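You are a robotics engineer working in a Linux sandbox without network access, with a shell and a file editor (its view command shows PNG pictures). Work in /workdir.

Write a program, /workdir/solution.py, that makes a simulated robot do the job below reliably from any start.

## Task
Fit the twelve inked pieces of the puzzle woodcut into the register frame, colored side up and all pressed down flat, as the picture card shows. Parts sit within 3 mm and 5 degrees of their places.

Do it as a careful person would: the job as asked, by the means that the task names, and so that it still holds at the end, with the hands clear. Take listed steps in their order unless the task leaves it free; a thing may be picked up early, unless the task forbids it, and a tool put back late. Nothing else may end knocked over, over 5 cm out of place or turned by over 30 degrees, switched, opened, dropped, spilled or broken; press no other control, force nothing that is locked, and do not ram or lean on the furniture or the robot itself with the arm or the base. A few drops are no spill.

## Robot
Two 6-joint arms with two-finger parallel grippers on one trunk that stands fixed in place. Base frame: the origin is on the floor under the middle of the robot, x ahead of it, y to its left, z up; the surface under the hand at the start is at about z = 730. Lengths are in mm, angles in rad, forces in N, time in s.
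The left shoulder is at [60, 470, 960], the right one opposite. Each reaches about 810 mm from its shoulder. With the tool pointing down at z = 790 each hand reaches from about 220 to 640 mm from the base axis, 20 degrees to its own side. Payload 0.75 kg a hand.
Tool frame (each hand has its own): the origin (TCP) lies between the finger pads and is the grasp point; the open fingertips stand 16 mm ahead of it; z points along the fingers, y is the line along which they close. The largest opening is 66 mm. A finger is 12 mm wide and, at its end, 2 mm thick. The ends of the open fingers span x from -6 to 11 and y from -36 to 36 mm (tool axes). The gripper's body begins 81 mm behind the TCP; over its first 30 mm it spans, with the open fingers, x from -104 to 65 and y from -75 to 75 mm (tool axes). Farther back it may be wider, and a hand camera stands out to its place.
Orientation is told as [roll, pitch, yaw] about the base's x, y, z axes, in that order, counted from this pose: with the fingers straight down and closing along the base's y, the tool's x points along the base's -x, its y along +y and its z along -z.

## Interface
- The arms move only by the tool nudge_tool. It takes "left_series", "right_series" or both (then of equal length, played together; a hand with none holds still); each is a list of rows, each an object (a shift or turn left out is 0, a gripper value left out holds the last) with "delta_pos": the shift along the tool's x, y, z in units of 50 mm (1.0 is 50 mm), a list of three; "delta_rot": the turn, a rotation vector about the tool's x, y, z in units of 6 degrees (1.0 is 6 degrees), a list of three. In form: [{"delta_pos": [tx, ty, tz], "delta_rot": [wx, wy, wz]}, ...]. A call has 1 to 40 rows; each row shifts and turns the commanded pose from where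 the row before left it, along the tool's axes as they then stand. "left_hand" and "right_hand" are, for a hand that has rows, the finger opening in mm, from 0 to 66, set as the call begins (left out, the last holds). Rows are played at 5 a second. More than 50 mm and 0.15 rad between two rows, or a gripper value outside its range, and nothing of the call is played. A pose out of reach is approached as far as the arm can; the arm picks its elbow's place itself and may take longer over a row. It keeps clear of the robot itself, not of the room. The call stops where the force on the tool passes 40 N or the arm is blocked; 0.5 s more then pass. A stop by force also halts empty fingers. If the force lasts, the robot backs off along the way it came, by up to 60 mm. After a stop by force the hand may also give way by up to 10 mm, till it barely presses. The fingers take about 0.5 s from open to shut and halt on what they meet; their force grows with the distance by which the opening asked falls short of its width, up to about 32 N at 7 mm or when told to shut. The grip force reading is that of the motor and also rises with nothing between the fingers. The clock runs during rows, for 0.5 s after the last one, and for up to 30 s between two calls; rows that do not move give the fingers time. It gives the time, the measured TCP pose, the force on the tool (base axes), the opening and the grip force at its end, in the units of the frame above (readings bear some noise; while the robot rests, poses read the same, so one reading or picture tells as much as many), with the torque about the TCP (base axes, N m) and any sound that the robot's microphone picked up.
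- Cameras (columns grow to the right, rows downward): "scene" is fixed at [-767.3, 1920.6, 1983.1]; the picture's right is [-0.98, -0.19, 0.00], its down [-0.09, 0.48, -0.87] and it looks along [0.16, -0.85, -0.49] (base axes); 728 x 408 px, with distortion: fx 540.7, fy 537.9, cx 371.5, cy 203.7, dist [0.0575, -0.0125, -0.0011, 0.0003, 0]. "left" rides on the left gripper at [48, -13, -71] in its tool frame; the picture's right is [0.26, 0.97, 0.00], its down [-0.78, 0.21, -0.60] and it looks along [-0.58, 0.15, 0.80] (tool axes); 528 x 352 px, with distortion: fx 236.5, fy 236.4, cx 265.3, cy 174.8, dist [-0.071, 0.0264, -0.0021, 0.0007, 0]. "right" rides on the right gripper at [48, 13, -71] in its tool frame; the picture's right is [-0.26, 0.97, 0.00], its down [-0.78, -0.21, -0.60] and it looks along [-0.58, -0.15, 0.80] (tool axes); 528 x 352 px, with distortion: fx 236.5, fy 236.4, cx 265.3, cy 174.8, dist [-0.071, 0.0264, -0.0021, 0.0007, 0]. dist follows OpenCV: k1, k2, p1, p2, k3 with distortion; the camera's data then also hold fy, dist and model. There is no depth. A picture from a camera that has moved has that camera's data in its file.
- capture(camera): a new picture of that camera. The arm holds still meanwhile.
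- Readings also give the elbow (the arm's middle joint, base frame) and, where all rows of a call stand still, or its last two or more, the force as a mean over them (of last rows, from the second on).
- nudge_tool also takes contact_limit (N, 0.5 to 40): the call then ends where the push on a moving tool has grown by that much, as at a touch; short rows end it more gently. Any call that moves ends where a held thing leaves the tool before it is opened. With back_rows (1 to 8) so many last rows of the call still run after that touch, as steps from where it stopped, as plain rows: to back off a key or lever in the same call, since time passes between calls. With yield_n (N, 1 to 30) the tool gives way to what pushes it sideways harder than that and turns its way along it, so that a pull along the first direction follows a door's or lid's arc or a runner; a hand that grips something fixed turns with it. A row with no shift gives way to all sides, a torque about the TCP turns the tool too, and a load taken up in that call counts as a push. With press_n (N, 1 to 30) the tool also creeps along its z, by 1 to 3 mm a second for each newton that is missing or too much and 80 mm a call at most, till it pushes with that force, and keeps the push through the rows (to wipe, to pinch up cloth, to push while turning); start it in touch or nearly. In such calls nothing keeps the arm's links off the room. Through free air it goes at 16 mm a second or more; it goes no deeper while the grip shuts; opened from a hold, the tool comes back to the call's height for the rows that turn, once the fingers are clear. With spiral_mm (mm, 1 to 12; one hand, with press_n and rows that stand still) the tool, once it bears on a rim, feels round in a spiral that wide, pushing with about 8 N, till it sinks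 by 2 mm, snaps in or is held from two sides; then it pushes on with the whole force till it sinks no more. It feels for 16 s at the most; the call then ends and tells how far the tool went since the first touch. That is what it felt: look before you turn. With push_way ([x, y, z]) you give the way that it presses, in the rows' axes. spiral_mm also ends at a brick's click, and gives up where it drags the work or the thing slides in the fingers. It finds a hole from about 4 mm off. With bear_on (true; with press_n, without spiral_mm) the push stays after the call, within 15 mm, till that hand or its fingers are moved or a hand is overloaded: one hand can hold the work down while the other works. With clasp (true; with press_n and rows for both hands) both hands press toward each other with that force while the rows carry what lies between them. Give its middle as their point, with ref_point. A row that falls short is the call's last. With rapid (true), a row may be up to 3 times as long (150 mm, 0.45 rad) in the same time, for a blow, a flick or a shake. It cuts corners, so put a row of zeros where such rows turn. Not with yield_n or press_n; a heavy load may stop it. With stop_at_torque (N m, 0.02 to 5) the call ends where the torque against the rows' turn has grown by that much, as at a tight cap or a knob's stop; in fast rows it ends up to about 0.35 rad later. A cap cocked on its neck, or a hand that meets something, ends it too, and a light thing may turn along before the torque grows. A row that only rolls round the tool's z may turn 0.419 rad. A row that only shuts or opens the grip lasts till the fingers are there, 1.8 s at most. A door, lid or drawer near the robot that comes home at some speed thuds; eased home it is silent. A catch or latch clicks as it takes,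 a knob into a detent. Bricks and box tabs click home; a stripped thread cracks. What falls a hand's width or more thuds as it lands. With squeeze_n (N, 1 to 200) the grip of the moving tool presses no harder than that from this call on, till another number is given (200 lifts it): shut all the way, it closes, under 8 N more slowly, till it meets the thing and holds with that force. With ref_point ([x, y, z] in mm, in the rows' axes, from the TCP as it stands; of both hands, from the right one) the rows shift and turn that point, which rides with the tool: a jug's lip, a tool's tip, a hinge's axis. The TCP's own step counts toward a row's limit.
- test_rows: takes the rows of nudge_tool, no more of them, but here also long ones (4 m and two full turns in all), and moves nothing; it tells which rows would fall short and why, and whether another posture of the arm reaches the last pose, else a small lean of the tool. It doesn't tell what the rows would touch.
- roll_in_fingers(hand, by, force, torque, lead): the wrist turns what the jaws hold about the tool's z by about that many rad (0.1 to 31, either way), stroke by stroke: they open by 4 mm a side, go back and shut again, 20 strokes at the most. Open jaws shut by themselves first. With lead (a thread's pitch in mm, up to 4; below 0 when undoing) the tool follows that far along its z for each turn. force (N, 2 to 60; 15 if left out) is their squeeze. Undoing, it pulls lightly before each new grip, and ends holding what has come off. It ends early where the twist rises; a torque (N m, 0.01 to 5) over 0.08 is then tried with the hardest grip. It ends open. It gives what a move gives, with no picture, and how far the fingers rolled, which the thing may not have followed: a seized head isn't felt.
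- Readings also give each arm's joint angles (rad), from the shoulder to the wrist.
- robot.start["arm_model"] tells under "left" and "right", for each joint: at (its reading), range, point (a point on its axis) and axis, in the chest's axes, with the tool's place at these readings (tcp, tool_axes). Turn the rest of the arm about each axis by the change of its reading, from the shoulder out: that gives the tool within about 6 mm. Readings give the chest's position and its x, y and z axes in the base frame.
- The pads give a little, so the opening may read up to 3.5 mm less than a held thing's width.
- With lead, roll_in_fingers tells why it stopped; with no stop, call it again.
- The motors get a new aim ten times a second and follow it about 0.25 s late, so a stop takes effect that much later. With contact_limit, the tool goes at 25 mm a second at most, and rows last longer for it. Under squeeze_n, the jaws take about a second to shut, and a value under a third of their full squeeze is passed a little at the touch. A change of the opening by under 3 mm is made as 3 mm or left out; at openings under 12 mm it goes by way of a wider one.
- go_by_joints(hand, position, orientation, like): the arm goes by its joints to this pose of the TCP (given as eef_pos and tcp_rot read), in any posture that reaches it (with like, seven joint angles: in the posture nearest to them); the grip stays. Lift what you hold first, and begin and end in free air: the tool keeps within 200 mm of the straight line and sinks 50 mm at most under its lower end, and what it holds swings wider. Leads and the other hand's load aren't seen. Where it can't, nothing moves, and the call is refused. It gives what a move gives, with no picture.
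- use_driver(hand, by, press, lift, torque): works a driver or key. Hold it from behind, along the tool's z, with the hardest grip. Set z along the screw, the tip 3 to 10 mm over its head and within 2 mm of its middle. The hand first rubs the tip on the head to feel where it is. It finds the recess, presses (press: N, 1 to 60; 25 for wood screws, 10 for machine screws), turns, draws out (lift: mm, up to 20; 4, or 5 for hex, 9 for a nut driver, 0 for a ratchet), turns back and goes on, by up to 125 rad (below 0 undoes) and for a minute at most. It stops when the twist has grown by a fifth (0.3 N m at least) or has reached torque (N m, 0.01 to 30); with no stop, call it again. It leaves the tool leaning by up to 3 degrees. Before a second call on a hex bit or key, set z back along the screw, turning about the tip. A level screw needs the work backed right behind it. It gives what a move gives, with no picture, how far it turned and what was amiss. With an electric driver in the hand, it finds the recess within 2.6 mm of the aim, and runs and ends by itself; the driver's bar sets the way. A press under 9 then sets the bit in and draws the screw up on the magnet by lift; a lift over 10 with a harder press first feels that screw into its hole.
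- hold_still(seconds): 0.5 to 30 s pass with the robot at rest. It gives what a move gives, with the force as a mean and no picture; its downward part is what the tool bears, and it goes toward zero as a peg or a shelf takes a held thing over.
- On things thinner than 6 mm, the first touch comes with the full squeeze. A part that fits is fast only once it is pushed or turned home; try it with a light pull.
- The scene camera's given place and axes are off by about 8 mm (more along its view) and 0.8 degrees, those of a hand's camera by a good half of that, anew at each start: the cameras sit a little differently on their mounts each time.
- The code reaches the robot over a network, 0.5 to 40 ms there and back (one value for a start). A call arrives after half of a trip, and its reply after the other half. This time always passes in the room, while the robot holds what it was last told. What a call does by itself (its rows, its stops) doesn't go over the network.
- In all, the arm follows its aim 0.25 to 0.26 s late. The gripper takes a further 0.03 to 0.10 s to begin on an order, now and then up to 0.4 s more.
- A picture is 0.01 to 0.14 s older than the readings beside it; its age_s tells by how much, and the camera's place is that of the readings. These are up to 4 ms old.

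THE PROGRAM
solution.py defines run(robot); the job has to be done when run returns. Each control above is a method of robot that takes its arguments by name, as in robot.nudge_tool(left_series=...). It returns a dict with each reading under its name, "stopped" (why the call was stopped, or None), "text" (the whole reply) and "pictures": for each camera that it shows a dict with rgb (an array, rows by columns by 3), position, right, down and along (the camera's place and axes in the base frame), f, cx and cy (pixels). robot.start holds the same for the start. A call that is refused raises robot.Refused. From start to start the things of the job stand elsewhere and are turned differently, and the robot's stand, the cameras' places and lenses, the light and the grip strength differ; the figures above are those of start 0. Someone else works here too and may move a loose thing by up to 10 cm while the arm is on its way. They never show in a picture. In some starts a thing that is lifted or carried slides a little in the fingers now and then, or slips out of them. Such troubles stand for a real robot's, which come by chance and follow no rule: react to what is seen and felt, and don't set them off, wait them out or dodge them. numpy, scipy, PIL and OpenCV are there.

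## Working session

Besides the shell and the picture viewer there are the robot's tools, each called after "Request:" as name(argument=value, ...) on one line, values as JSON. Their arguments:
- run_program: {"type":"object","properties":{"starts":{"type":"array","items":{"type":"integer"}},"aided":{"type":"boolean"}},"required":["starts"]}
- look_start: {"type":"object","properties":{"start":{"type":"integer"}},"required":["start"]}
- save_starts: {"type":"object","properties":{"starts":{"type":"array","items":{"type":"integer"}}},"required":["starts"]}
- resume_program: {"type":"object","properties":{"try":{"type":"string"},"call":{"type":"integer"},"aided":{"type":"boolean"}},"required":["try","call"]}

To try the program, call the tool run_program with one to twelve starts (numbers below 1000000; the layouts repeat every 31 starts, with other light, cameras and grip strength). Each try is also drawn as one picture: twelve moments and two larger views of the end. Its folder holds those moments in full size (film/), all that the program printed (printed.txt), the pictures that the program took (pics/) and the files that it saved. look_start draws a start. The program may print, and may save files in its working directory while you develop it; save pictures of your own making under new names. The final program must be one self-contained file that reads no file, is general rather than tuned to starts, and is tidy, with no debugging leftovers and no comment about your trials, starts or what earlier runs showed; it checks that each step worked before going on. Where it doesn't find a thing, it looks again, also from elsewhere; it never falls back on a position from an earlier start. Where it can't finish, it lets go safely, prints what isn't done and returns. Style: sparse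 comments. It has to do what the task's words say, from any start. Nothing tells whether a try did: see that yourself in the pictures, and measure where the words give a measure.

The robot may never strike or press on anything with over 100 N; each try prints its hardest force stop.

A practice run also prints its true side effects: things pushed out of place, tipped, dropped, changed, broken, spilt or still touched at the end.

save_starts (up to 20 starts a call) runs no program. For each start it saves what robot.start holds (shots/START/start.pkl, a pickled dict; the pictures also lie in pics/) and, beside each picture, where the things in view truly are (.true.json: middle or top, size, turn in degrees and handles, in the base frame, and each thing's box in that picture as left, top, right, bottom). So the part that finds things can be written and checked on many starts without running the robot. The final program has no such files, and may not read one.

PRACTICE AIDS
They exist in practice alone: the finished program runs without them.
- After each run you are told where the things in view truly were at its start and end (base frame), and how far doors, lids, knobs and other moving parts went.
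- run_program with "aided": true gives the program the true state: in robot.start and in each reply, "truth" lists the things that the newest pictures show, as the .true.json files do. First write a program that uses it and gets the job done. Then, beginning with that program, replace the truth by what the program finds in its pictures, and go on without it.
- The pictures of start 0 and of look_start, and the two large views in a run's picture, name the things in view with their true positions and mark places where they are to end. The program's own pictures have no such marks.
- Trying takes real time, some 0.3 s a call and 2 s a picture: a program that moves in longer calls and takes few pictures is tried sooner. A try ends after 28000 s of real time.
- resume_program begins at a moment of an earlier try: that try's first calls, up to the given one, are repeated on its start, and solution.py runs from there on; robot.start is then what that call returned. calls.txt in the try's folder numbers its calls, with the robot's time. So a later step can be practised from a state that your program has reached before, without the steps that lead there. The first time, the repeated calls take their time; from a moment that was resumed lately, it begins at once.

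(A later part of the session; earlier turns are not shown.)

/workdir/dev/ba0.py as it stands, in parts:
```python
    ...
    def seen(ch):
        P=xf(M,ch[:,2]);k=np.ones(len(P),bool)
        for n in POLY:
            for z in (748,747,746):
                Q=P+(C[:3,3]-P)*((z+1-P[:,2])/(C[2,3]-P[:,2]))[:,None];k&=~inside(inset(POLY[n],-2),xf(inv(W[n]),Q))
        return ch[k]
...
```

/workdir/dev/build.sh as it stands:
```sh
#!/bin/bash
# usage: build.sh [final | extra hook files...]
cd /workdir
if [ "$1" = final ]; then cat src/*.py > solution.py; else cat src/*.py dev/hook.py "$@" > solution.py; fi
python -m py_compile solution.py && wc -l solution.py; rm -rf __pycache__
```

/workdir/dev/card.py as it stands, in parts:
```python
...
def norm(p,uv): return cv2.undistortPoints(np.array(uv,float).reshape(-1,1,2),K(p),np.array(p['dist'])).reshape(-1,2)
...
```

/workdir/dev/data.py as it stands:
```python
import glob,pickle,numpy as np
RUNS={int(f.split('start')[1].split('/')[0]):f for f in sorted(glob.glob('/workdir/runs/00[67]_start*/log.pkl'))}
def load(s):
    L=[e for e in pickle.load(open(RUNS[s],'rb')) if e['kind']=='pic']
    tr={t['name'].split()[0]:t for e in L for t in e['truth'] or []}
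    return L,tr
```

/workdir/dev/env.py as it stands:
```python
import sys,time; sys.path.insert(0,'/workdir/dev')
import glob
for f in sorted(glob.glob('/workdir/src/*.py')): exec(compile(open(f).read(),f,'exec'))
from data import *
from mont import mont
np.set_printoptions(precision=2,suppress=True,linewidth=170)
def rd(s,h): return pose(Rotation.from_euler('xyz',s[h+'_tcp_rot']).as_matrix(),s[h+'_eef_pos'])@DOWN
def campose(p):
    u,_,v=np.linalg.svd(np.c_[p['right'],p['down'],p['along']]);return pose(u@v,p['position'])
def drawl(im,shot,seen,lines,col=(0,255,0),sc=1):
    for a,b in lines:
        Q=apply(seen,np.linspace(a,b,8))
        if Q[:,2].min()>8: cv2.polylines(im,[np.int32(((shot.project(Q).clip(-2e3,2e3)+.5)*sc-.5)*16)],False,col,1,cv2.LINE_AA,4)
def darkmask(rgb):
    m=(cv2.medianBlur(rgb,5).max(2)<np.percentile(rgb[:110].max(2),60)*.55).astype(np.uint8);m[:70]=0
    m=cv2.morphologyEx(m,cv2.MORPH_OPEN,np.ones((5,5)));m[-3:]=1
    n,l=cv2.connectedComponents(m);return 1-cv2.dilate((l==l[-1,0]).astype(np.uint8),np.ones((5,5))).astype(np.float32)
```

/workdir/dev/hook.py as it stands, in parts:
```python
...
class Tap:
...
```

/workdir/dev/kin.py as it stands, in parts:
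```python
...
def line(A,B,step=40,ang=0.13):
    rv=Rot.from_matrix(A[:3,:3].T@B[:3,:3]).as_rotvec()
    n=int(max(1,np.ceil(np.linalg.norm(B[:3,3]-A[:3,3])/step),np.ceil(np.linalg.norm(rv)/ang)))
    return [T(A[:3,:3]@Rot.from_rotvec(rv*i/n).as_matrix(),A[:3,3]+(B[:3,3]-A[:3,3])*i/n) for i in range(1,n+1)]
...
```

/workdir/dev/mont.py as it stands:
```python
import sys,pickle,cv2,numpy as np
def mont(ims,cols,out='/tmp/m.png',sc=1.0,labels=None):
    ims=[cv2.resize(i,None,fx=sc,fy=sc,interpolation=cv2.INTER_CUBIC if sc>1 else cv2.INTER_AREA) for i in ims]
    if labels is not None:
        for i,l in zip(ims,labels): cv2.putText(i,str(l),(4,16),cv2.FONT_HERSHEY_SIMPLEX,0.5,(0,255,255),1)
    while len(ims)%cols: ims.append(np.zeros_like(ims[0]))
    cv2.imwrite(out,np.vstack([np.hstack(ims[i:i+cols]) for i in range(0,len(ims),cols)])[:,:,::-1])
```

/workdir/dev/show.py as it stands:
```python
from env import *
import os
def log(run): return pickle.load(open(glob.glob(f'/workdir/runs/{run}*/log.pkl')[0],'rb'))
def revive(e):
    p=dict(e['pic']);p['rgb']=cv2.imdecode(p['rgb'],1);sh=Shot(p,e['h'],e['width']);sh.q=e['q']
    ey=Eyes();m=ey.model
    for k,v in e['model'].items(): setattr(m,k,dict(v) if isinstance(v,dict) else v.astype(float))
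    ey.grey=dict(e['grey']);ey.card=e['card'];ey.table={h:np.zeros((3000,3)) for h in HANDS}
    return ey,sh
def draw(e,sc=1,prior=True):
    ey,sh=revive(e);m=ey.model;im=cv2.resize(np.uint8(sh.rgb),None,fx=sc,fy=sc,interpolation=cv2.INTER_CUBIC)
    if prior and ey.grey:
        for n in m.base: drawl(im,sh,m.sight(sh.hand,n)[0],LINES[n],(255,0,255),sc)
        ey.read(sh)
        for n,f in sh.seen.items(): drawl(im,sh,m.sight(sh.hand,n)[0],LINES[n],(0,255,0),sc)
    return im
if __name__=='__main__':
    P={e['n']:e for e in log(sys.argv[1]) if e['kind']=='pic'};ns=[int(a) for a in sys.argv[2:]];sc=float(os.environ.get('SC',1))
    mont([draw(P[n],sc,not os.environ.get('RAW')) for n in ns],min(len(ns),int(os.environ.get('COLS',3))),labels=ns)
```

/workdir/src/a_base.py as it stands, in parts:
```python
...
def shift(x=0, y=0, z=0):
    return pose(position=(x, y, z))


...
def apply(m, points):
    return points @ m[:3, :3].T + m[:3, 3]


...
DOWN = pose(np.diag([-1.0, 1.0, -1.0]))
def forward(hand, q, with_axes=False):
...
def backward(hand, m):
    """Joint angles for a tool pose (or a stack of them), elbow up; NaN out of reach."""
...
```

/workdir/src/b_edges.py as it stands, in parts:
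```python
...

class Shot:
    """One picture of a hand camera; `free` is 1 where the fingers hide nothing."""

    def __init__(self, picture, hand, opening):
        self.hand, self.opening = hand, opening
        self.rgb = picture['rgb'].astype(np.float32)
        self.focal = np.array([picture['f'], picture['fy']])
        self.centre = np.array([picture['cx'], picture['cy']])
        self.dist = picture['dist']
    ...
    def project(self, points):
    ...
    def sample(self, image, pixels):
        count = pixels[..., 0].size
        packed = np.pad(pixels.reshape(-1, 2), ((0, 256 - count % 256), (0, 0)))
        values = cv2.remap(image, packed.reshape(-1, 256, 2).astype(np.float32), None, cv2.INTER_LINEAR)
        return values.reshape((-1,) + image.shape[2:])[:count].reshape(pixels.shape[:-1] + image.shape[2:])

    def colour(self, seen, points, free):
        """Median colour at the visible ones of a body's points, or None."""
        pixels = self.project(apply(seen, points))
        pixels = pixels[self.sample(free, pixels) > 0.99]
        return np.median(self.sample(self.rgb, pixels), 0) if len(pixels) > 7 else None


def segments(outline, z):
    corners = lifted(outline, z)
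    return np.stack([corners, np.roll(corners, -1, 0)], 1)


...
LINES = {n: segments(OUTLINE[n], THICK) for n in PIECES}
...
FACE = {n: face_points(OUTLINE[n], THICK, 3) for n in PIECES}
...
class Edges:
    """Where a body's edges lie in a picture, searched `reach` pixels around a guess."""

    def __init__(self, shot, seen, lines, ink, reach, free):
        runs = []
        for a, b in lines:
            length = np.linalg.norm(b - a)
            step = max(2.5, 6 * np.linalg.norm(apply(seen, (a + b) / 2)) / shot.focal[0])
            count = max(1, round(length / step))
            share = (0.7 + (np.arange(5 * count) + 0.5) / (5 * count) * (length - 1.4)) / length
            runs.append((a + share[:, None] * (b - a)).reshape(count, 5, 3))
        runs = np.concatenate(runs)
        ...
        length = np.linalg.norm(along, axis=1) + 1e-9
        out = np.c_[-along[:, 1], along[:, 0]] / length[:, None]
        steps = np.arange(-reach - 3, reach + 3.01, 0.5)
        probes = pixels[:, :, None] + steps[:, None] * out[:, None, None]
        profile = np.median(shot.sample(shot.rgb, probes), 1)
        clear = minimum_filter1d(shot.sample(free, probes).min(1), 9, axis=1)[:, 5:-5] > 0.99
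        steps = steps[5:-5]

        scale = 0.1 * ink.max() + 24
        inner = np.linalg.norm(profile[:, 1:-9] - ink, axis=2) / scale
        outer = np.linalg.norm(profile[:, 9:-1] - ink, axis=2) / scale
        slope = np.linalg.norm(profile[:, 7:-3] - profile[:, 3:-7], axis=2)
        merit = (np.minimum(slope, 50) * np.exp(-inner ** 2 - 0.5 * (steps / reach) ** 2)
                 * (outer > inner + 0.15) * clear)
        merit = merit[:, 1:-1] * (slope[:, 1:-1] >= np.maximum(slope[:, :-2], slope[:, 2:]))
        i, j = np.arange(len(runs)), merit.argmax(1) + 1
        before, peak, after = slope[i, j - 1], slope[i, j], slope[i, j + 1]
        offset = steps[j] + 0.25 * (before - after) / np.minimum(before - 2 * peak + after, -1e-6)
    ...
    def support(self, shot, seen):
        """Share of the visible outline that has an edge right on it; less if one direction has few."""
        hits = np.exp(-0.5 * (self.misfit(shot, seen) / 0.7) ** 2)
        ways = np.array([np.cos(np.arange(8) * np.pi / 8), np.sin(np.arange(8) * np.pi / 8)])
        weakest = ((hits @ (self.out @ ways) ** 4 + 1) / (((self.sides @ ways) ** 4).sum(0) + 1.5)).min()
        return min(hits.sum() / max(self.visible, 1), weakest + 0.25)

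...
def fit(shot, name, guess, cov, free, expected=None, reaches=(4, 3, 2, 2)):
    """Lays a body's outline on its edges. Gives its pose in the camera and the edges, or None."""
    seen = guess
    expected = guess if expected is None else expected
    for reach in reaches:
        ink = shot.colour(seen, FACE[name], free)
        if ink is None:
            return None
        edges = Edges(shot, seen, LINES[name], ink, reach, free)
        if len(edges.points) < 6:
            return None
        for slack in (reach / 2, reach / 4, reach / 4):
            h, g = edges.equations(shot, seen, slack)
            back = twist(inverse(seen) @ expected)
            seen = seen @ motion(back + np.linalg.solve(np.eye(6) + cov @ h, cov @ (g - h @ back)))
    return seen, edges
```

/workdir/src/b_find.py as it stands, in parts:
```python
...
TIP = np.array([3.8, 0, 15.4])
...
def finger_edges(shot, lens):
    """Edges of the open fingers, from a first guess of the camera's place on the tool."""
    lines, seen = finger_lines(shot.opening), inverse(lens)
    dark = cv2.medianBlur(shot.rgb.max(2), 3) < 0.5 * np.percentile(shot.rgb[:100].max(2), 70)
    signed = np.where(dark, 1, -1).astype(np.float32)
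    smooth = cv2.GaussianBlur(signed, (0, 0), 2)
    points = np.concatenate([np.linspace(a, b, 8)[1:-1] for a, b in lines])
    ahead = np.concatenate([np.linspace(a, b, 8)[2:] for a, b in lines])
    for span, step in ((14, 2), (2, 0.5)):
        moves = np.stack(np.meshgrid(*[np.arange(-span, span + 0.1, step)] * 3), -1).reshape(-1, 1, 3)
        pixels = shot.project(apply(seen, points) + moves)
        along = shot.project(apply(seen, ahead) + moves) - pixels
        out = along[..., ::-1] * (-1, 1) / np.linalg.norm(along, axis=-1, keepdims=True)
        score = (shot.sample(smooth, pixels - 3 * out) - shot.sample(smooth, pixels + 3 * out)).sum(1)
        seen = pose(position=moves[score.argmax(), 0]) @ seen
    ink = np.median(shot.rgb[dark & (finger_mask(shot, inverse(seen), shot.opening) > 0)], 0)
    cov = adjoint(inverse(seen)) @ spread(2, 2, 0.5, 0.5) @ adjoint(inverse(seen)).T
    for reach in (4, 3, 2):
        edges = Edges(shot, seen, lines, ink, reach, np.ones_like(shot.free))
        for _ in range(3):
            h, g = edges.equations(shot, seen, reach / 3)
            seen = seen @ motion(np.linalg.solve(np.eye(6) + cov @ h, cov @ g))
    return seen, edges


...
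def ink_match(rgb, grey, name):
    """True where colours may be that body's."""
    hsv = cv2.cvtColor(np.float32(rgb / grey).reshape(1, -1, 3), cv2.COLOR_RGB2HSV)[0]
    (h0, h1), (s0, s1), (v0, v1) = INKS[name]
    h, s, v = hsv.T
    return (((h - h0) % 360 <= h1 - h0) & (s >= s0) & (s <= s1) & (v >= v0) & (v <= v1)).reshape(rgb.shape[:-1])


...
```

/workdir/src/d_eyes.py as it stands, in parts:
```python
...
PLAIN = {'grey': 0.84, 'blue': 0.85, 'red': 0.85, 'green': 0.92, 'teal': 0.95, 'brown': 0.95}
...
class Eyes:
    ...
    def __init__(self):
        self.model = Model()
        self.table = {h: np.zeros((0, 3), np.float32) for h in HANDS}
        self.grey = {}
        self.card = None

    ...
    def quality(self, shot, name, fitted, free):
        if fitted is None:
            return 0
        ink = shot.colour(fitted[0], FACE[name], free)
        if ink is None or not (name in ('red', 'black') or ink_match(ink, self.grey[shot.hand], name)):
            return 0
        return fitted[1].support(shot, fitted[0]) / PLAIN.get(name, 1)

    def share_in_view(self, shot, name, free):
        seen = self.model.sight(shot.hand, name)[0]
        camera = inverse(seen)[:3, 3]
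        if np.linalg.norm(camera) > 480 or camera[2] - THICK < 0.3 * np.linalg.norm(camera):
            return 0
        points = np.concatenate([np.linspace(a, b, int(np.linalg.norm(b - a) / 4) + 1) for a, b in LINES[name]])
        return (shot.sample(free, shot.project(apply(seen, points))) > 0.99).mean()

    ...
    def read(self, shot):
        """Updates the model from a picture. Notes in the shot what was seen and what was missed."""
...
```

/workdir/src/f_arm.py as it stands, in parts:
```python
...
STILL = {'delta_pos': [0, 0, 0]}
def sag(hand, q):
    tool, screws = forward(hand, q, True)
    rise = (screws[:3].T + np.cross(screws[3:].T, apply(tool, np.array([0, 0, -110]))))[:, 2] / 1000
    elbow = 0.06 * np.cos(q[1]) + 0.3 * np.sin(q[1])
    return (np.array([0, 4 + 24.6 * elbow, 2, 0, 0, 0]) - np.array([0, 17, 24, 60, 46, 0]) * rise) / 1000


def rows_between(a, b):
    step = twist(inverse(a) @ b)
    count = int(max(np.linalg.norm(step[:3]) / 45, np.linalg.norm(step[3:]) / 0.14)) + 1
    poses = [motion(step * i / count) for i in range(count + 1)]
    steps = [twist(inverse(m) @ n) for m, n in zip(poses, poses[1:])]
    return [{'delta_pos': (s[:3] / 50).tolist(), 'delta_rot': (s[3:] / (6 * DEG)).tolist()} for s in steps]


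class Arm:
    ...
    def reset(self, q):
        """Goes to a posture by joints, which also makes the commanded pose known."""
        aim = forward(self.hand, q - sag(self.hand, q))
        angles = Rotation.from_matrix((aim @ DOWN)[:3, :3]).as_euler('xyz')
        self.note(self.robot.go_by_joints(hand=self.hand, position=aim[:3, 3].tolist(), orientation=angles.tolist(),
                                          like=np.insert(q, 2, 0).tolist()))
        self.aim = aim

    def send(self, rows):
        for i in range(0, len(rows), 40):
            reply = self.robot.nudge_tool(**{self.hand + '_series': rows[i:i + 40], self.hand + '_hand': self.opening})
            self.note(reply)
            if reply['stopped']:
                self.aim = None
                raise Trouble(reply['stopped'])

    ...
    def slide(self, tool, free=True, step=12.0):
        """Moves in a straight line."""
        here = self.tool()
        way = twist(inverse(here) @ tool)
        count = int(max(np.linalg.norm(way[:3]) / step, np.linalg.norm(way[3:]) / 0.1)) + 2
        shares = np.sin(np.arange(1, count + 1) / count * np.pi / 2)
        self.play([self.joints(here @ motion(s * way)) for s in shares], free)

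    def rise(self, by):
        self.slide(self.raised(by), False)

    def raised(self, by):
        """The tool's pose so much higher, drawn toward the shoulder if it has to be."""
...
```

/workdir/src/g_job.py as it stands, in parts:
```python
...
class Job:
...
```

View /tmp/m.png

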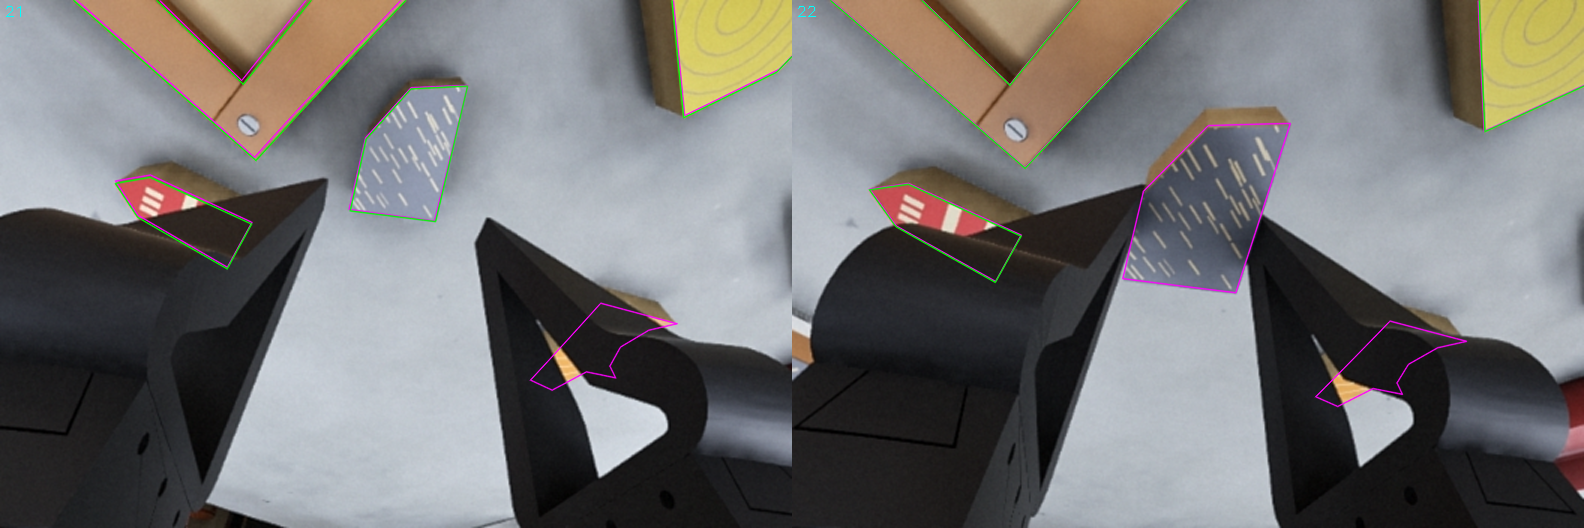

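```bash
cd /workdir; export OMP_NUM_THREADS=1 OPENBLAS_NUM_THREADS=1
python - <<'E'
s=open('src/b_edges.py').read()
a=s.index("    def colour(self");b=s.index("def segments")
s=s[:a]+'''    def colours(self, seen, points, free):
        """The visible ones of a body's points, and their colours."""
        pixels = self.project(apply(seen, points))
        visible = self.sample(free, pixels) > 0.99
        return points[visible], self.sample(self.rgb, pixels)[visible]


def shaded_ink(points, colours, places):
    """A face's main colour, as light and shadow make it at these places."""
    ink = np.median(colours, 0) + 1
    light = colours @ ink / (ink @ ink)
    stray = np.linalg.norm(colours - light[:, None] * ink, axis=1)
    plain = stray <= max(np.percentile(stray, 60), 12)
    nearest = np.argsort(np.square(places[:, None] - points[plain]).sum(-1), axis=1)[:, :24]
    return np.median(colours[plain][nearest], 1)


'''+s[b:]
s=s.replace("def __init__(self, shot, seen, lines, ink, reach, free):","def __init__(self, shot, seen, lines, face, reach, free):")
s=s.replace("""        scale = 0.1 * ink.max() + 24
""","""        ink = shaded_ink(*face, runs[:, 2])[:, None]
        scale = 0.1 * ink.max(2) + 24
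""")
s=s.replace("""        ink = shot.colour(seen, FACE[name], free)
        if ink is None:
            return None
        edges = Edges(shot, seen, LINES[name], ink, reach, free)
""","""        face = shot.colours(seen, FACE[name], free)
        if len(face[0]) < 8:
            return None
        edges = Edges(shot, seen, LINES[name], face, reach, free)
""")
open('src/b_edges.py','w').write(s)
s=open('src/b_find.py').read()
s=s.replace("edges = Edges(shot, seen, lines, ink, reach,","edges = Edges(shot, seen, lines, (TIP[None], ink[None]), reach,")
open('src/b_find.py','w').write(s)
s=open('src/d_eyes.py').read()
a=s.index("        ink = shot.colour(fitted[0]");b=s.index("    def share_in_view")
s=s[:a]+'''        colours, grey = shot.colours(fitted[0], FACE[name], free)[1], self.grey[shot.hand]
        if len(colours) < 8:
            return 0
        if name in ('grey', 'black'):
            inked = np.ptp(np.median(colours, 0) / grey) < 0.2
        else:
            shadows = (1, 1.4, 2) if np.linalg.norm(fitted[0][:3, 3]) < 220 else (1,)
            inked = np.any([ink_match(colours * k, grey, name) for k in shadows], 0).mean() > 0.3
        return fitted[1].support(shot, fitted[0]) / PLAIN.get(name, 1) if inked or name in self.model.holder else 0

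'''+s[b:]
open('src/d_eyes.py','w').write(s)
s=open('src/f_arm.py').read()
s=s.replace("self.slide(self.raised(by), False)","self.slide(self.raised(by))")
open('src/f_arm.py','w').write(s)
E
cd dev; cat > t_x.py <<'E'
from show import *
e=[e for e in log('008_start3') if e['kind']=='pic'][-1];ey,sh=revive(e);ey.read(sh);print(sh.missed,{n:round(ey.quality(sh,n,f,sh.free),2) for n,f in sh.seen.items()})
E
python t_x.py; (python t_surv.py 1 2 3 4 5 6 7 8 > /tmp/a.txt & python t_surv.py 9 11 13 15 16 17 18 19 > /tmp/b.txt; wait; cat /tmp/a.txt /tmp/b.txt | cut -c1-200)
```

```text
{} {'frame': np.float64(0.86), 'yellow': np.float64(0.99), 'grey': np.float64(0.78), 'red': np.float64(1.01)}
1 [4, 3] lost [] bad [] med [-0.5  1.3  0.2] card [671. -63. -97.] seen 106 miss 0 [] 11
2 [4, 3] lost [] bad [] med [ 0.6 -1.4 -0.2] card [686.  -9. -85.] seen 87 miss 0 [] 11
3 [4, 2] lost [] bad [('blue', array([  -6.,   -1., -178.]))] med [-5.7  0.4  0.1] card [675. -46. -96.] seen 93 miss 5 ['16blue', '18blue', '20blue', '24blue', '30blue'] 10
4 [3, 4] lost [] bad [] med [-9.3 -3.6 -0.1] card [687. -98. -87.] seen 100 miss 0 [] 10
5 [4, 4] lost [] bad [] med [-1.8  1.  -0. ] card [701. -49. -74.] seen 97 miss 0 [] 14
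6 [4, 4] lost [] bad [] med [-7.4  1.4  0.5] card [631.  24. -88.] seen 93 miss 0 [] 15
7 [4, 4] lost [] bad [] med [-1.7  1.  -0.3] card [652. 142. -94.] seen 98 miss 0 [] 12
8 [4, 4] lost [] bad [] med [-0.9 -6.8 -0.6] card [676. -13. -90.] seen 94 miss 0 [] 12
9 [1, 3] lost [] bad [] med [-6.7 -2.   0.1] card [657.   6. -95.] seen 93 miss 0 [] 11
11 [4, 4] lost [] bad [('blue', array([  -5.,   -3., -178.]))] med [-4.6 -3.6 -0.3] card [ 676.  122. -104.] seen 117 miss 0 [] 11
13 [4, 4] lost [] bad [] med [ 0.2 -5.3 -0.5] card [722.   9. -90.] seen 103 miss 0 [] 11
15 [4, 4] lost [] bad [('blue', array([   2.,    0., -178.]))] med [ 0.8 -0.8 -0.5] card [646. 129. -90.] seen 101 miss 1 ['20blue'] 14
16 [4, 4] lost [] bad [] med [-1.3 -2.1 -0.7] card [ 680. -114.  -91.] seen 92 miss 0 [] 12
17 [3, 1] lost [] bad [] med [-2.6 -3.1 -0.3] card [719. 243. -90.] seen 100 miss 0 [] 10
18 [4, 4] lost [] bad [] med [ 2.3 -3.1 -0.2] card [744.  61. -92.] seen 98 miss 0 [] 12
19 [0, 1] lost [] bad [] med [-6.3 -4.3 -0.1] card [657. -68. -88.] seen 88 miss 2 ['2frame', '10orange'] 13
```

```bash
cd /workdir; export OMP_NUM_THREADS=1 OPENBLAS_NUM_THREADS=1
python - <<'E'
s=open('src/b_edges.py').read()
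s=s.replace("""        ink = shaded_ink(*face, runs[:, 2])[:, None]
""","""        near = np.linalg.norm(seen[:3, 3]) < NEAR
        ink = (shaded_ink(*face, runs[:, 2]) if near else np.median(face[1], 0)[None])[:, None]
""")
s=s.replace("""class Shot:""","""NEAR = 150  # Within this distance of the camera, things lie in the hand's shadow.


class Shot:""").replace("edges\n\nNEAR","edges\n\nNEAR")
open('src/b_edges.py','w').write(s)
s=open('src/d_eyes.py').read()
s=s.replace("np.linalg.norm(fitted[0][:3, 3]) < 220","np.linalg.norm(fitted[0][:3, 3]) < 1.5 * NEAR")
open('src/d_eyes.py','w').write(s)
E
cd dev; (python t_surv.py 3 6 > /tmp/a.txt & python t_surv.py 11 15 > /tmp/b.txt; wait; cat /tmp/a.txt /tmp/b.txt | cut -c1-200); ./build.sh
```

```text
3 [4, 2] lost [] bad [] med [-5.8  0.8  0.1] card [674. -45. -94.] seen 97 miss 1 ['3brown'] 10
6 [4, 4] lost ['grey'] bad [] med [-6.9  1.8  0.7] card [631.  24. -88.] seen 93 miss 0 [] 11
11 [4, 4] lost [] bad [] med [-4.  -3.6 -0.3] card [ 676.  122. -104.] seen 116 miss 0 [] 10
15 [4, 4] lost ['black'] bad [] med [ 0.4 -1.  -0.4] card [646. 133. -90.] seen 95 miss 0 [] 14
1530 solution.py
```

Request:
run_program(starts=[3], aided=true)

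```text
start 3: the program ran to its end; ended at 67 s after 52 calls; force stops 0; side effects: none; picture: runs/009_start3/film.png
truly, at the start (base frame, mm): grey woodcut piece middle [473.0, 137.0, 739.0], turned -139.0 degrees; blue woodcut piece middle [337.0, 325.0, 739.0], turned 87.0 degrees; teal woodcut piece middle [560.0, -59.0, 739.0], turned 159.0 degrees; green woodcut piece middle [376.0, -310.0, 739.0], turned -168.0 degrees; brown woodcut piece middle [405.0, -228.0, 739.0], turned 7.0 degrees; yellow woodcut piece middle [355.0, 172.0, 739.0], turned 80.0 degrees; white woodcut piece middle [433.0, -155.0, 739.0], turned 73.0 degrees; pink woodcut piece middle [490.0, -333.0, 739.0], turned -71.0 degrees; red woodcut piece middle [564.0, 93.0, 739.0], turned -168.0 degrees; black woodcut piece middle [309.0, -128.0, 739.0], turned 169.0 degrees; purple woodcut piece middle [248.0, 48.0, 739.0], turned -65.0 degrees; orange woodcut piece middle [466.0, 309.0, 739.0], turned -149.0 degrees; picture card middle [779.0, -55.0, 863.0], turned -96.0 degrees
truly, at the end (base frame, mm): grey woodcut piece middle [473.0, 137.0, 739.0], turned -139.0 degrees; blue woodcut piece middle [337.0, 325.0, 739.0], turned 87.0 degrees; teal woodcut piece middle [560.0, -59.0, 739.0], turned 159.0 degrees; green woodcut piece middle [376.0, -310.0, 739.0], turned -168.0 degrees; brown woodcut piece middle [405.0, -228.0, 739.0], turned 7.0 degrees; yellow woodcut piece middle [355.0, 172.0, 739.0], turned 80.0 degrees; white woodcut piece middle [433.0, -155.0, 739.0], turned 73.0 degrees; red woodcut piece middle [564.0, 93.0, 739.0], turned -168.0 degrees; black woodcut piece middle [309.0, -128.0, 739.0], turned 169.0 degrees; purple woodcut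 piece middle [248.0, 48.0, 739.0], turned -65.0 degrees; orange woodcut piece middle [466.0, 309.0, 739.0], turned -149.0 degrees; picture card middle [779.0, -55.0, 863.0], turned -96.0 degrees; scrap tray middle [350.0, 510.0, 745.0], turned -90.0 degrees
Traceback (most recent call last):
  File "solution.py", line 1522, in run
    _run(Tap(robot))
    ~~~~^^^^^^^^^^^^
  File "solution.py", line 1450, in run
    Job(robot).work()
    ~~~~~~~~~~~~~~~^^
  File "solution.py", line 1445, in work
    self.handle(name)
    ~~~~~~~~~~~^^^^^^
  File "solution.py", line 1434, in handle
    self.pick(arm, name, g)
    ~~~~~~~~~^^^^^^^^^^^^^^
  File "solution.py", line 1368, in pick
    raise Trouble('the fingers did not get down')
<run_path>.Trouble: the fingers did not get down

clock 66.7 calls 52 pics 21 cpu 12
```

```bash
cd /workdir; sed -n 7,18p runs/009_start3/notes.txt; cd dev; cat > t_play.py <<'E'
from show import *
np.set_printoptions(precision=1)
L=[e for e in log(sys.argv[1]) if e['kind']=='play' and e['call']>=int(sys.argv[2]) and e['call']<=int(sys.argv[3])]
for e in L:
    h=e['h'];c=backward(h,e['aim']);print(e['call'],h[0],'want',(e['path'][-1]-e['start'])*1e3,'err',(e['q']-e['path'][-1])*1e3,'q-c-sag',(e['q']-c-sag(h,e['q']))*1e3,e['s'][h+'_ft_force'])
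print(L[-1]['lead'].T*1e3)
E
python t_play.py 009_start3 0 21;  python t_play.py 009_start3 46 60; python t_play.py 008_start3 46 60
```

```text
[44 p20 41s] survey: missing []
[44 p20 41s] PLAN grey left g 9 cost 0.6 w 34.7 lean 0 at [467.2 137.9 730. ] stage None
[45 p20 55s]     travel err [-0.5 -0.4  1.3] q [0.18, -0.33, 2.25, -0.04, 1.2, 0.13]
[46 p20 59s]     travel err [ 0.9 -2.4  3.1] q [0.69, 0.79, 1.22, -0.03, 1.09, 1.36]
[47 p21 59s]   look left seen frame yellow grey red | missed {}
[48 p21 61s]     slide True by [ -0.6   3.2 -36.1] err [ 0.2 -0.5  0.8] 0.21 F [1.8, -1.0, 2.2]
[49 p21 63s]     slide True by [ -0.1   0.5 -11.8] err [ 1.3 -0.5  0.9] 0.13 F [-5.0, 3.6, 2.1]
[50 p21 64s]     slide True by [-1.3  0.5 -0.9] err [ 1.3 -0.8  1. ] 0.2 F [4.2, -3.8, -1.0]
[51 p21 65s]     slide True by [-1.3  0.8 -1. ] err [-0.8  1.1 -2.2] 0.26 F [5.7, -3.8, -2.7]
[52 p21 67s]     slide True by [ 0.7 -1.1  2.2] err [-1.8  1.3 -2.2] 0.47 F [-0.2, 1.2, -3.5]
[52 p21 67s] Traceback (most recent call last):
  File "solution.py", line 1522, in run
3 l want [ -1.9 -14.1   7.7   3.   -3.3  -5.1] err [-1.   4.4 -2.7  1.7  1.6 -1.3] q-c-sag [  1.2  16.3 -10.   -0.7   5.4   1.7] [4.1, -3.6, -0.3]
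7 l want [  -8.1  -45.3    4.2 -149.1 -201.    19. ] err [-0.2 -0.4  0.2 -0.   0.  -0.2] q-c-sag [ 1.3 15.4 -9.3  3.2  5.1 -3.8] [3.0, -4.5, 0.1]
9 l want [ -28.4   -5.3  -14.9 -134.1 -189.2   17.8] err [ 1.3 -2.  -1.2  3.  -5.2 -0.5] q-c-sag [ 2.7 13.6  5.6  6.3 -0.2 -4.2] [1.6, -0.3, -1.7]
11 l want [ -50.6   39.   -48.9 -116.2 -167.9   10.9] err [ 2.4  4.  -5.7 -0.3 10.   3.7] q-c-sag [ 4.4 -9.2  0.2  4.5 12.6 -0.3] [-3.3, 2.6, -1.1]
13 l want [-660.6 -345.4  442.1  389.7 -157.1 -837.5] err [-6.3 -2.2  4.7  5.  -7.1 -7.5] q-c-sag [-3.2 13.  -6.5  4.8  0.3 -4.3] [4.8, -1.3, 1.3]
15 l want [ 36.7 -67.7  67.2 -76.6 207.3  80.8] err [ 0.8 -6.7  3.4 -2.7 -2.9  2.4] q-c-sag [-2.6  7.7 -5.8  3.7 -6.3 -2.3] [4.3, -0.4, 0.0]
17 l want [ 31.3  -9.8  36.7 -44.2 220.   50.2] err [ 4.9 -0.7  0.4 -5.5 -0.4  8.8] q-c-sag [ 2.   9.2 -6.5 -1.  -6.1  5.7] [4.2, -0.4, -0.8]
19 l want [ 23.5  35.2  24.5 -22.8 218.9  27.3] err [-4.7  7.8  0.9  2.5  0.3 -6.6] q-c-sag [-4.9 -6.8 -5.8  4.2 -5.5 -5.1] [0.3, -0.3, 1.3]
[[ 1.6 -2.5 -0.2 -0.3 -1.3  3.6]
 [ 1.8 12.   6.5  2.   4.5  2.1]]
46 l want [ 523.2  931.9 -882.5   -0.4 -343.  1451.7] err [ 3.2 -1.3 -8.6 -1.9  4.5  0.4] q-c-sag [  0.6 -10.7  -2.   -1.4   7.9  -1.4] [-4.3, 3.6, 0.5]
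48 l want [ -3.9  56.6  23.5  -0.8 -76.1   7.3] err [ 1.  -1.7  0.5 -0.9 -1.6 -0.5] q-c-sag [  3.2 -11.6  -8.6  -0.8   3.6  -1.7] [1.8, -1.0, 2.2]
49 l want [ -1.   22.8  -0.7   0.9 -19.    0.4] err [-0.2  1.9 -7.2 -1.6  4.2 -0.8] q-c-sag [ 2.6 -9.3 -3.9  0.2  8.2  0.1] [-5.0, 3.6, 2.1]
50 l want [ 0.2 -1.7  6.8  1.7 -3.9  0.7] err [-0.6  2.4 -8.6  0.8  5.4 -4.3] q-c-sag [  0.5  13.6 -19.5   0.1  11.6  -3.2] [4.2, -3.8, -1.0]
51 l want [ 0.6 -2.3  8.4 -0.7 -5.2  4.3] err [-0.8  2.9  2.5  0.4 -1.2 -3. ] q-c-sag [ -1.7  15.7 -12.5   1.6   7.1  -3.5] [5.7, -3.8, -2.7]
52 l want [ 0.8 -2.8 -2.7 -0.4  1.4  3. ] err [ 1.3  2.4  3.6 -3.   1.8  1.9] q-c-sag [ 0.1 16.4  0.7 -1.5 -0.2  0.1] [-0.2, 1.2, -3.5]
[[ 0.6  2.4 -8.5  1.9  3.  -0.6]
 [ 2.1 11.7  5.6  1.9  4.9  2.2]]
46 l want [ 521.   930.4 -880.8   -2.4 -347.  1445.7] err [-0.5 -4.1  0.2 -0.1  1.1 -5.7] q-c-sag [ -1.5 -14.3   5.3   1.    4.6  -3.8] [-3.8, 4.1, 1.3]
48 l want [  0.3  59.2  14.9  -2.2 -73.   16.6] err [  0.3   1.5  -4.9   1.    2.4 -10.9] q-c-sag [  1.6 -10.3 -11.8   1.6   6.4  -9.7] [0.2, 0.8, 1.7]
49 l want [ -0.3  19.5   4.8  -1.  -23.1  10.6] err [-0.2  1.2 -1.3  0.7  1.4  1.6] q-c-sag [  0.5  -9.4 -11.9   2.2   7.3  -5.6] [-0.4, -0.1, 1.8]
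51 l want [  0.2 -72.   -8.4   0.1  80.4  -0.1] err [-0.2  9.7  1.4 -1.   2.   4.9] q-c-sag [ 1.  20.3  3.  -1.2 -1.7  0.8] [1.0, 0.1, -4.2]
[[ 1.   0.3 -4.9 -0.3  1.4 -4.1]
 [ 2.3 10.3  6.4  2.2  5.2  2.4]]
```

```bash
cd /workdir; cat > dev/x_jit.py <<'E'

def run(robot):
    job = Job(Tap(robot)); h = 'right'; arm = job.arms[h]; R = []
    q0 = backward(h, shift(430, -120, 850) @ DOWN); arm.reset(q0)
    c = backward(h, arm.aim)
    def step(tag, d, n=1, tail=1):
        nonlocal c
        rows = []
        for i in range(n):
            c = c + np.array(d) / 1000 / n; a = forward(h, c); rows += rows_between(arm.aim, a) if np.any(d) else [STILL]; arm.aim = a
        arm.send(rows + [STILL] * tail); s = DEV['reply']
        R.append((tag, c.copy(), arm.q.copy(), np.r_[s[h + '_ft_force'], s[h + '_ft_torque']], s['clock']))
    u = np.array([1, 1, -1, 1, 1, 1.])
    for sg, tag, size, n, k in ((1, 'zero', 0, 1, 6), (1, 'B3', 3, 1, 25), (-1, 'C3x10', 3, 10, 20), (1, 'D.5', .5, 1, 30), (-1, 'E1', 1, 1, 25), (1, 'F10', 10, 2, 15), (-1, 'G10x10', 10, 10, 12)):
        step('turn', sg * u * 40, 4)
        for i in range(k): step(tag, sg * u * size, n)
    pickle.dump(R, open('jit.pkl', 'wb')); print(DEV['reply']['text'])
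E
dev/build.sh dev/x_jit.py
```

```text
1547 solution.py
```

Request:
run_program(starts=[3])

```text
start 3: the program ran to its end; ended at 195 s after 141 calls; force stops 0; side effects: none; picture: runs/010_start3/film.png
truly, at the start (base frame, mm): grey woodcut piece middle [473.0, 137.0, 739.0], turned -139.0 degrees; blue woodcut piece middle [337.0, 325.0, 739.0], turned 87.0 degrees; teal woodcut piece middle [560.0, -59.0, 739.0], turned 159.0 degrees; green woodcut piece middle [376.0, -310.0, 739.0], turned -168.0 degrees; brown woodcut piece middle [405.0, -228.0, 739.0], turned 7.0 degrees; yellow woodcut piece middle [355.0, 172.0, 739.0], turned 80.0 degrees; white woodcut piece middle [433.0, -155.0, 739.0], turned 73.0 degrees; pink woodcut piece middle [490.0, -333.0, 739.0], turned -71.0 degrees; red woodcut piece middle [564.0, 93.0, 739.0], turned -168.0 degrees; black woodcut piece middle [309.0, -128.0, 739.0], turned 169.0 degrees; purple woodcut piece middle [248.0, 48.0, 739.0], turned -65.0 degrees; orange woodcut piece middle [466.0, 309.0, 739.0], turned -149.0 degrees; picture card middle [779.0, -55.0, 863.0], turned -96.0 degrees
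truly, at the end (base frame, mm): grey woodcut piece middle [473.0, 137.0, 739.0], turned -139.0 degrees; blue woodcut piece middle [337.0, 325.0, 739.0], turned 87.0 degrees; teal woodcut piece middle [560.0, -59.0, 739.0], turned 159.0 degrees; green woodcut piece middle [376.0, -310.0, 739.0], turned -168.0 degrees; brown woodcut piece middle [405.0, -228.0, 739.0], turned 7.0 degrees; yellow woodcut piece middle [355.0, 172.0, 739.0], turned 80.0 degrees; white woodcut piece middle [433.0, -155.0, 739.0], turned 73.0 degrees; pink woodcut piece middle [490.0, -333.0, 739.0], turned -71.0 degrees; red woodcut piece middle [564.0, 93.0, 739.0], turned -168.0 degrees; black woodcut piece middle [309.0, -128.0, 739.0], turned 169.0 degrees; purple woodcut piece middle [248.0, 48.0, 739.0], turned -65.0 degrees; orange woodcut piece middle [466.0, 309.0, 739.0], turned -149.0 degrees; picture card middle [779.0, -55.0, 863.0], turned -96.0 degrees
clock: 195.1
left_eef_pos: [281.7, 62.6, 1066.5]
left_tcp_rot: [0.014, 0.007, -0.005]
left_ft_force: [1.1, -0.4, 1.4]
left_ft_torque: [0.07, 0.1, -0.01]
left_grip_width: 65.9
left_grip_force: 0.1
left_joint angles: [1.073, 0.401, 0.0, 0.991, 0.0, 1.766, 1.066]
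left_elbow: [142.0, 319.0, 1213.1]
right_eef_pos: [398.5, -78.0, 829.9]
right_tcp_rot: [-0.035, 0.127, -0.026]
right_ft_force: [6.3, 6.4, -1.9]
right_ft_torque: [-0.04, 0.08, -0.02]
right_grip_width: 65.9
right_grip_force: 0.0
right_joint angles: [0.829, 0.798, 0.0, 1.108, 0.077, 1.347, 0.831]
right_elbow: [232.8, -281.1, 1126.9]
right joints allow a turn about the tool's z of: [2.094, -3.84]
chest position: [-0.2, -0.1, 959.8]
chest axes: [[1.0, 0.0, 0.0], [0.0, 1.0, 0.0], [0.0, 0.0, 1.0]]
```

```bash
cd /workdir/dev; cat > t_jit.py <<'E'
from env import *
R=pickle.load(open(glob.glob(f'../runs/{sys.argv[1]}*/jit.pkl')[0],'rb'));h='right'
E=np.array([(r[2]-r[1]-sag(h,r[2]))*1e3 for r in R]);Q=np.array([r[2] for r in R])*1e3
tau=np.array([forward(h,r[2],True)[1].T@np.r_[r[3][:3],r[3][3:]*1e3+np.cross(forward(h,r[2])[:3,3],r[3][:3])]/1e3 for r in R])
W=1500;im=np.full((6*150,W,3),255,np.uint8);x=np.arange(len(R))*W/len(R)+5
for j in range(6):
    k=np.polyfit(tau[:,j],E[:,j],1);print(j+1,k,(E[:,j]-np.polyval(k,tau[:,j])).std().round(2))
    cv2.line(im,(0,j*150+75),(W,j*150+75),(200,200,200))
    for y,c in((E[:,j],(0,0,255)),(tau[:,j]*k[0],(255,0,0))): cv2.polylines(im,[np.int32(np.c_[x,j*150+75-y*(4 if j in(1,2) else 7)])],False,c,1,cv2.LINE_AA)
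for i,r in enumerate(R):
    if r[0]=='turn': cv2.line(im,(int(x[i]),0),(int(x[i]),900),(0,160,0));cv2.putText(im,R[i+1][0],(int(x[i])+3,14),0,.5,(0,0,0))
mont([im],1)
E
python t_jit.py 010
```

```text
1 [-1.97 -4.68] 3.2
2 [-13.15  35.45] 26.67
3 [ 10.93 -68.26] 40.52
4 [17.85  1.14] 2.96
5 [-8.97 49.72] 30.42
6 [62.73 -2.52] 3.8
```

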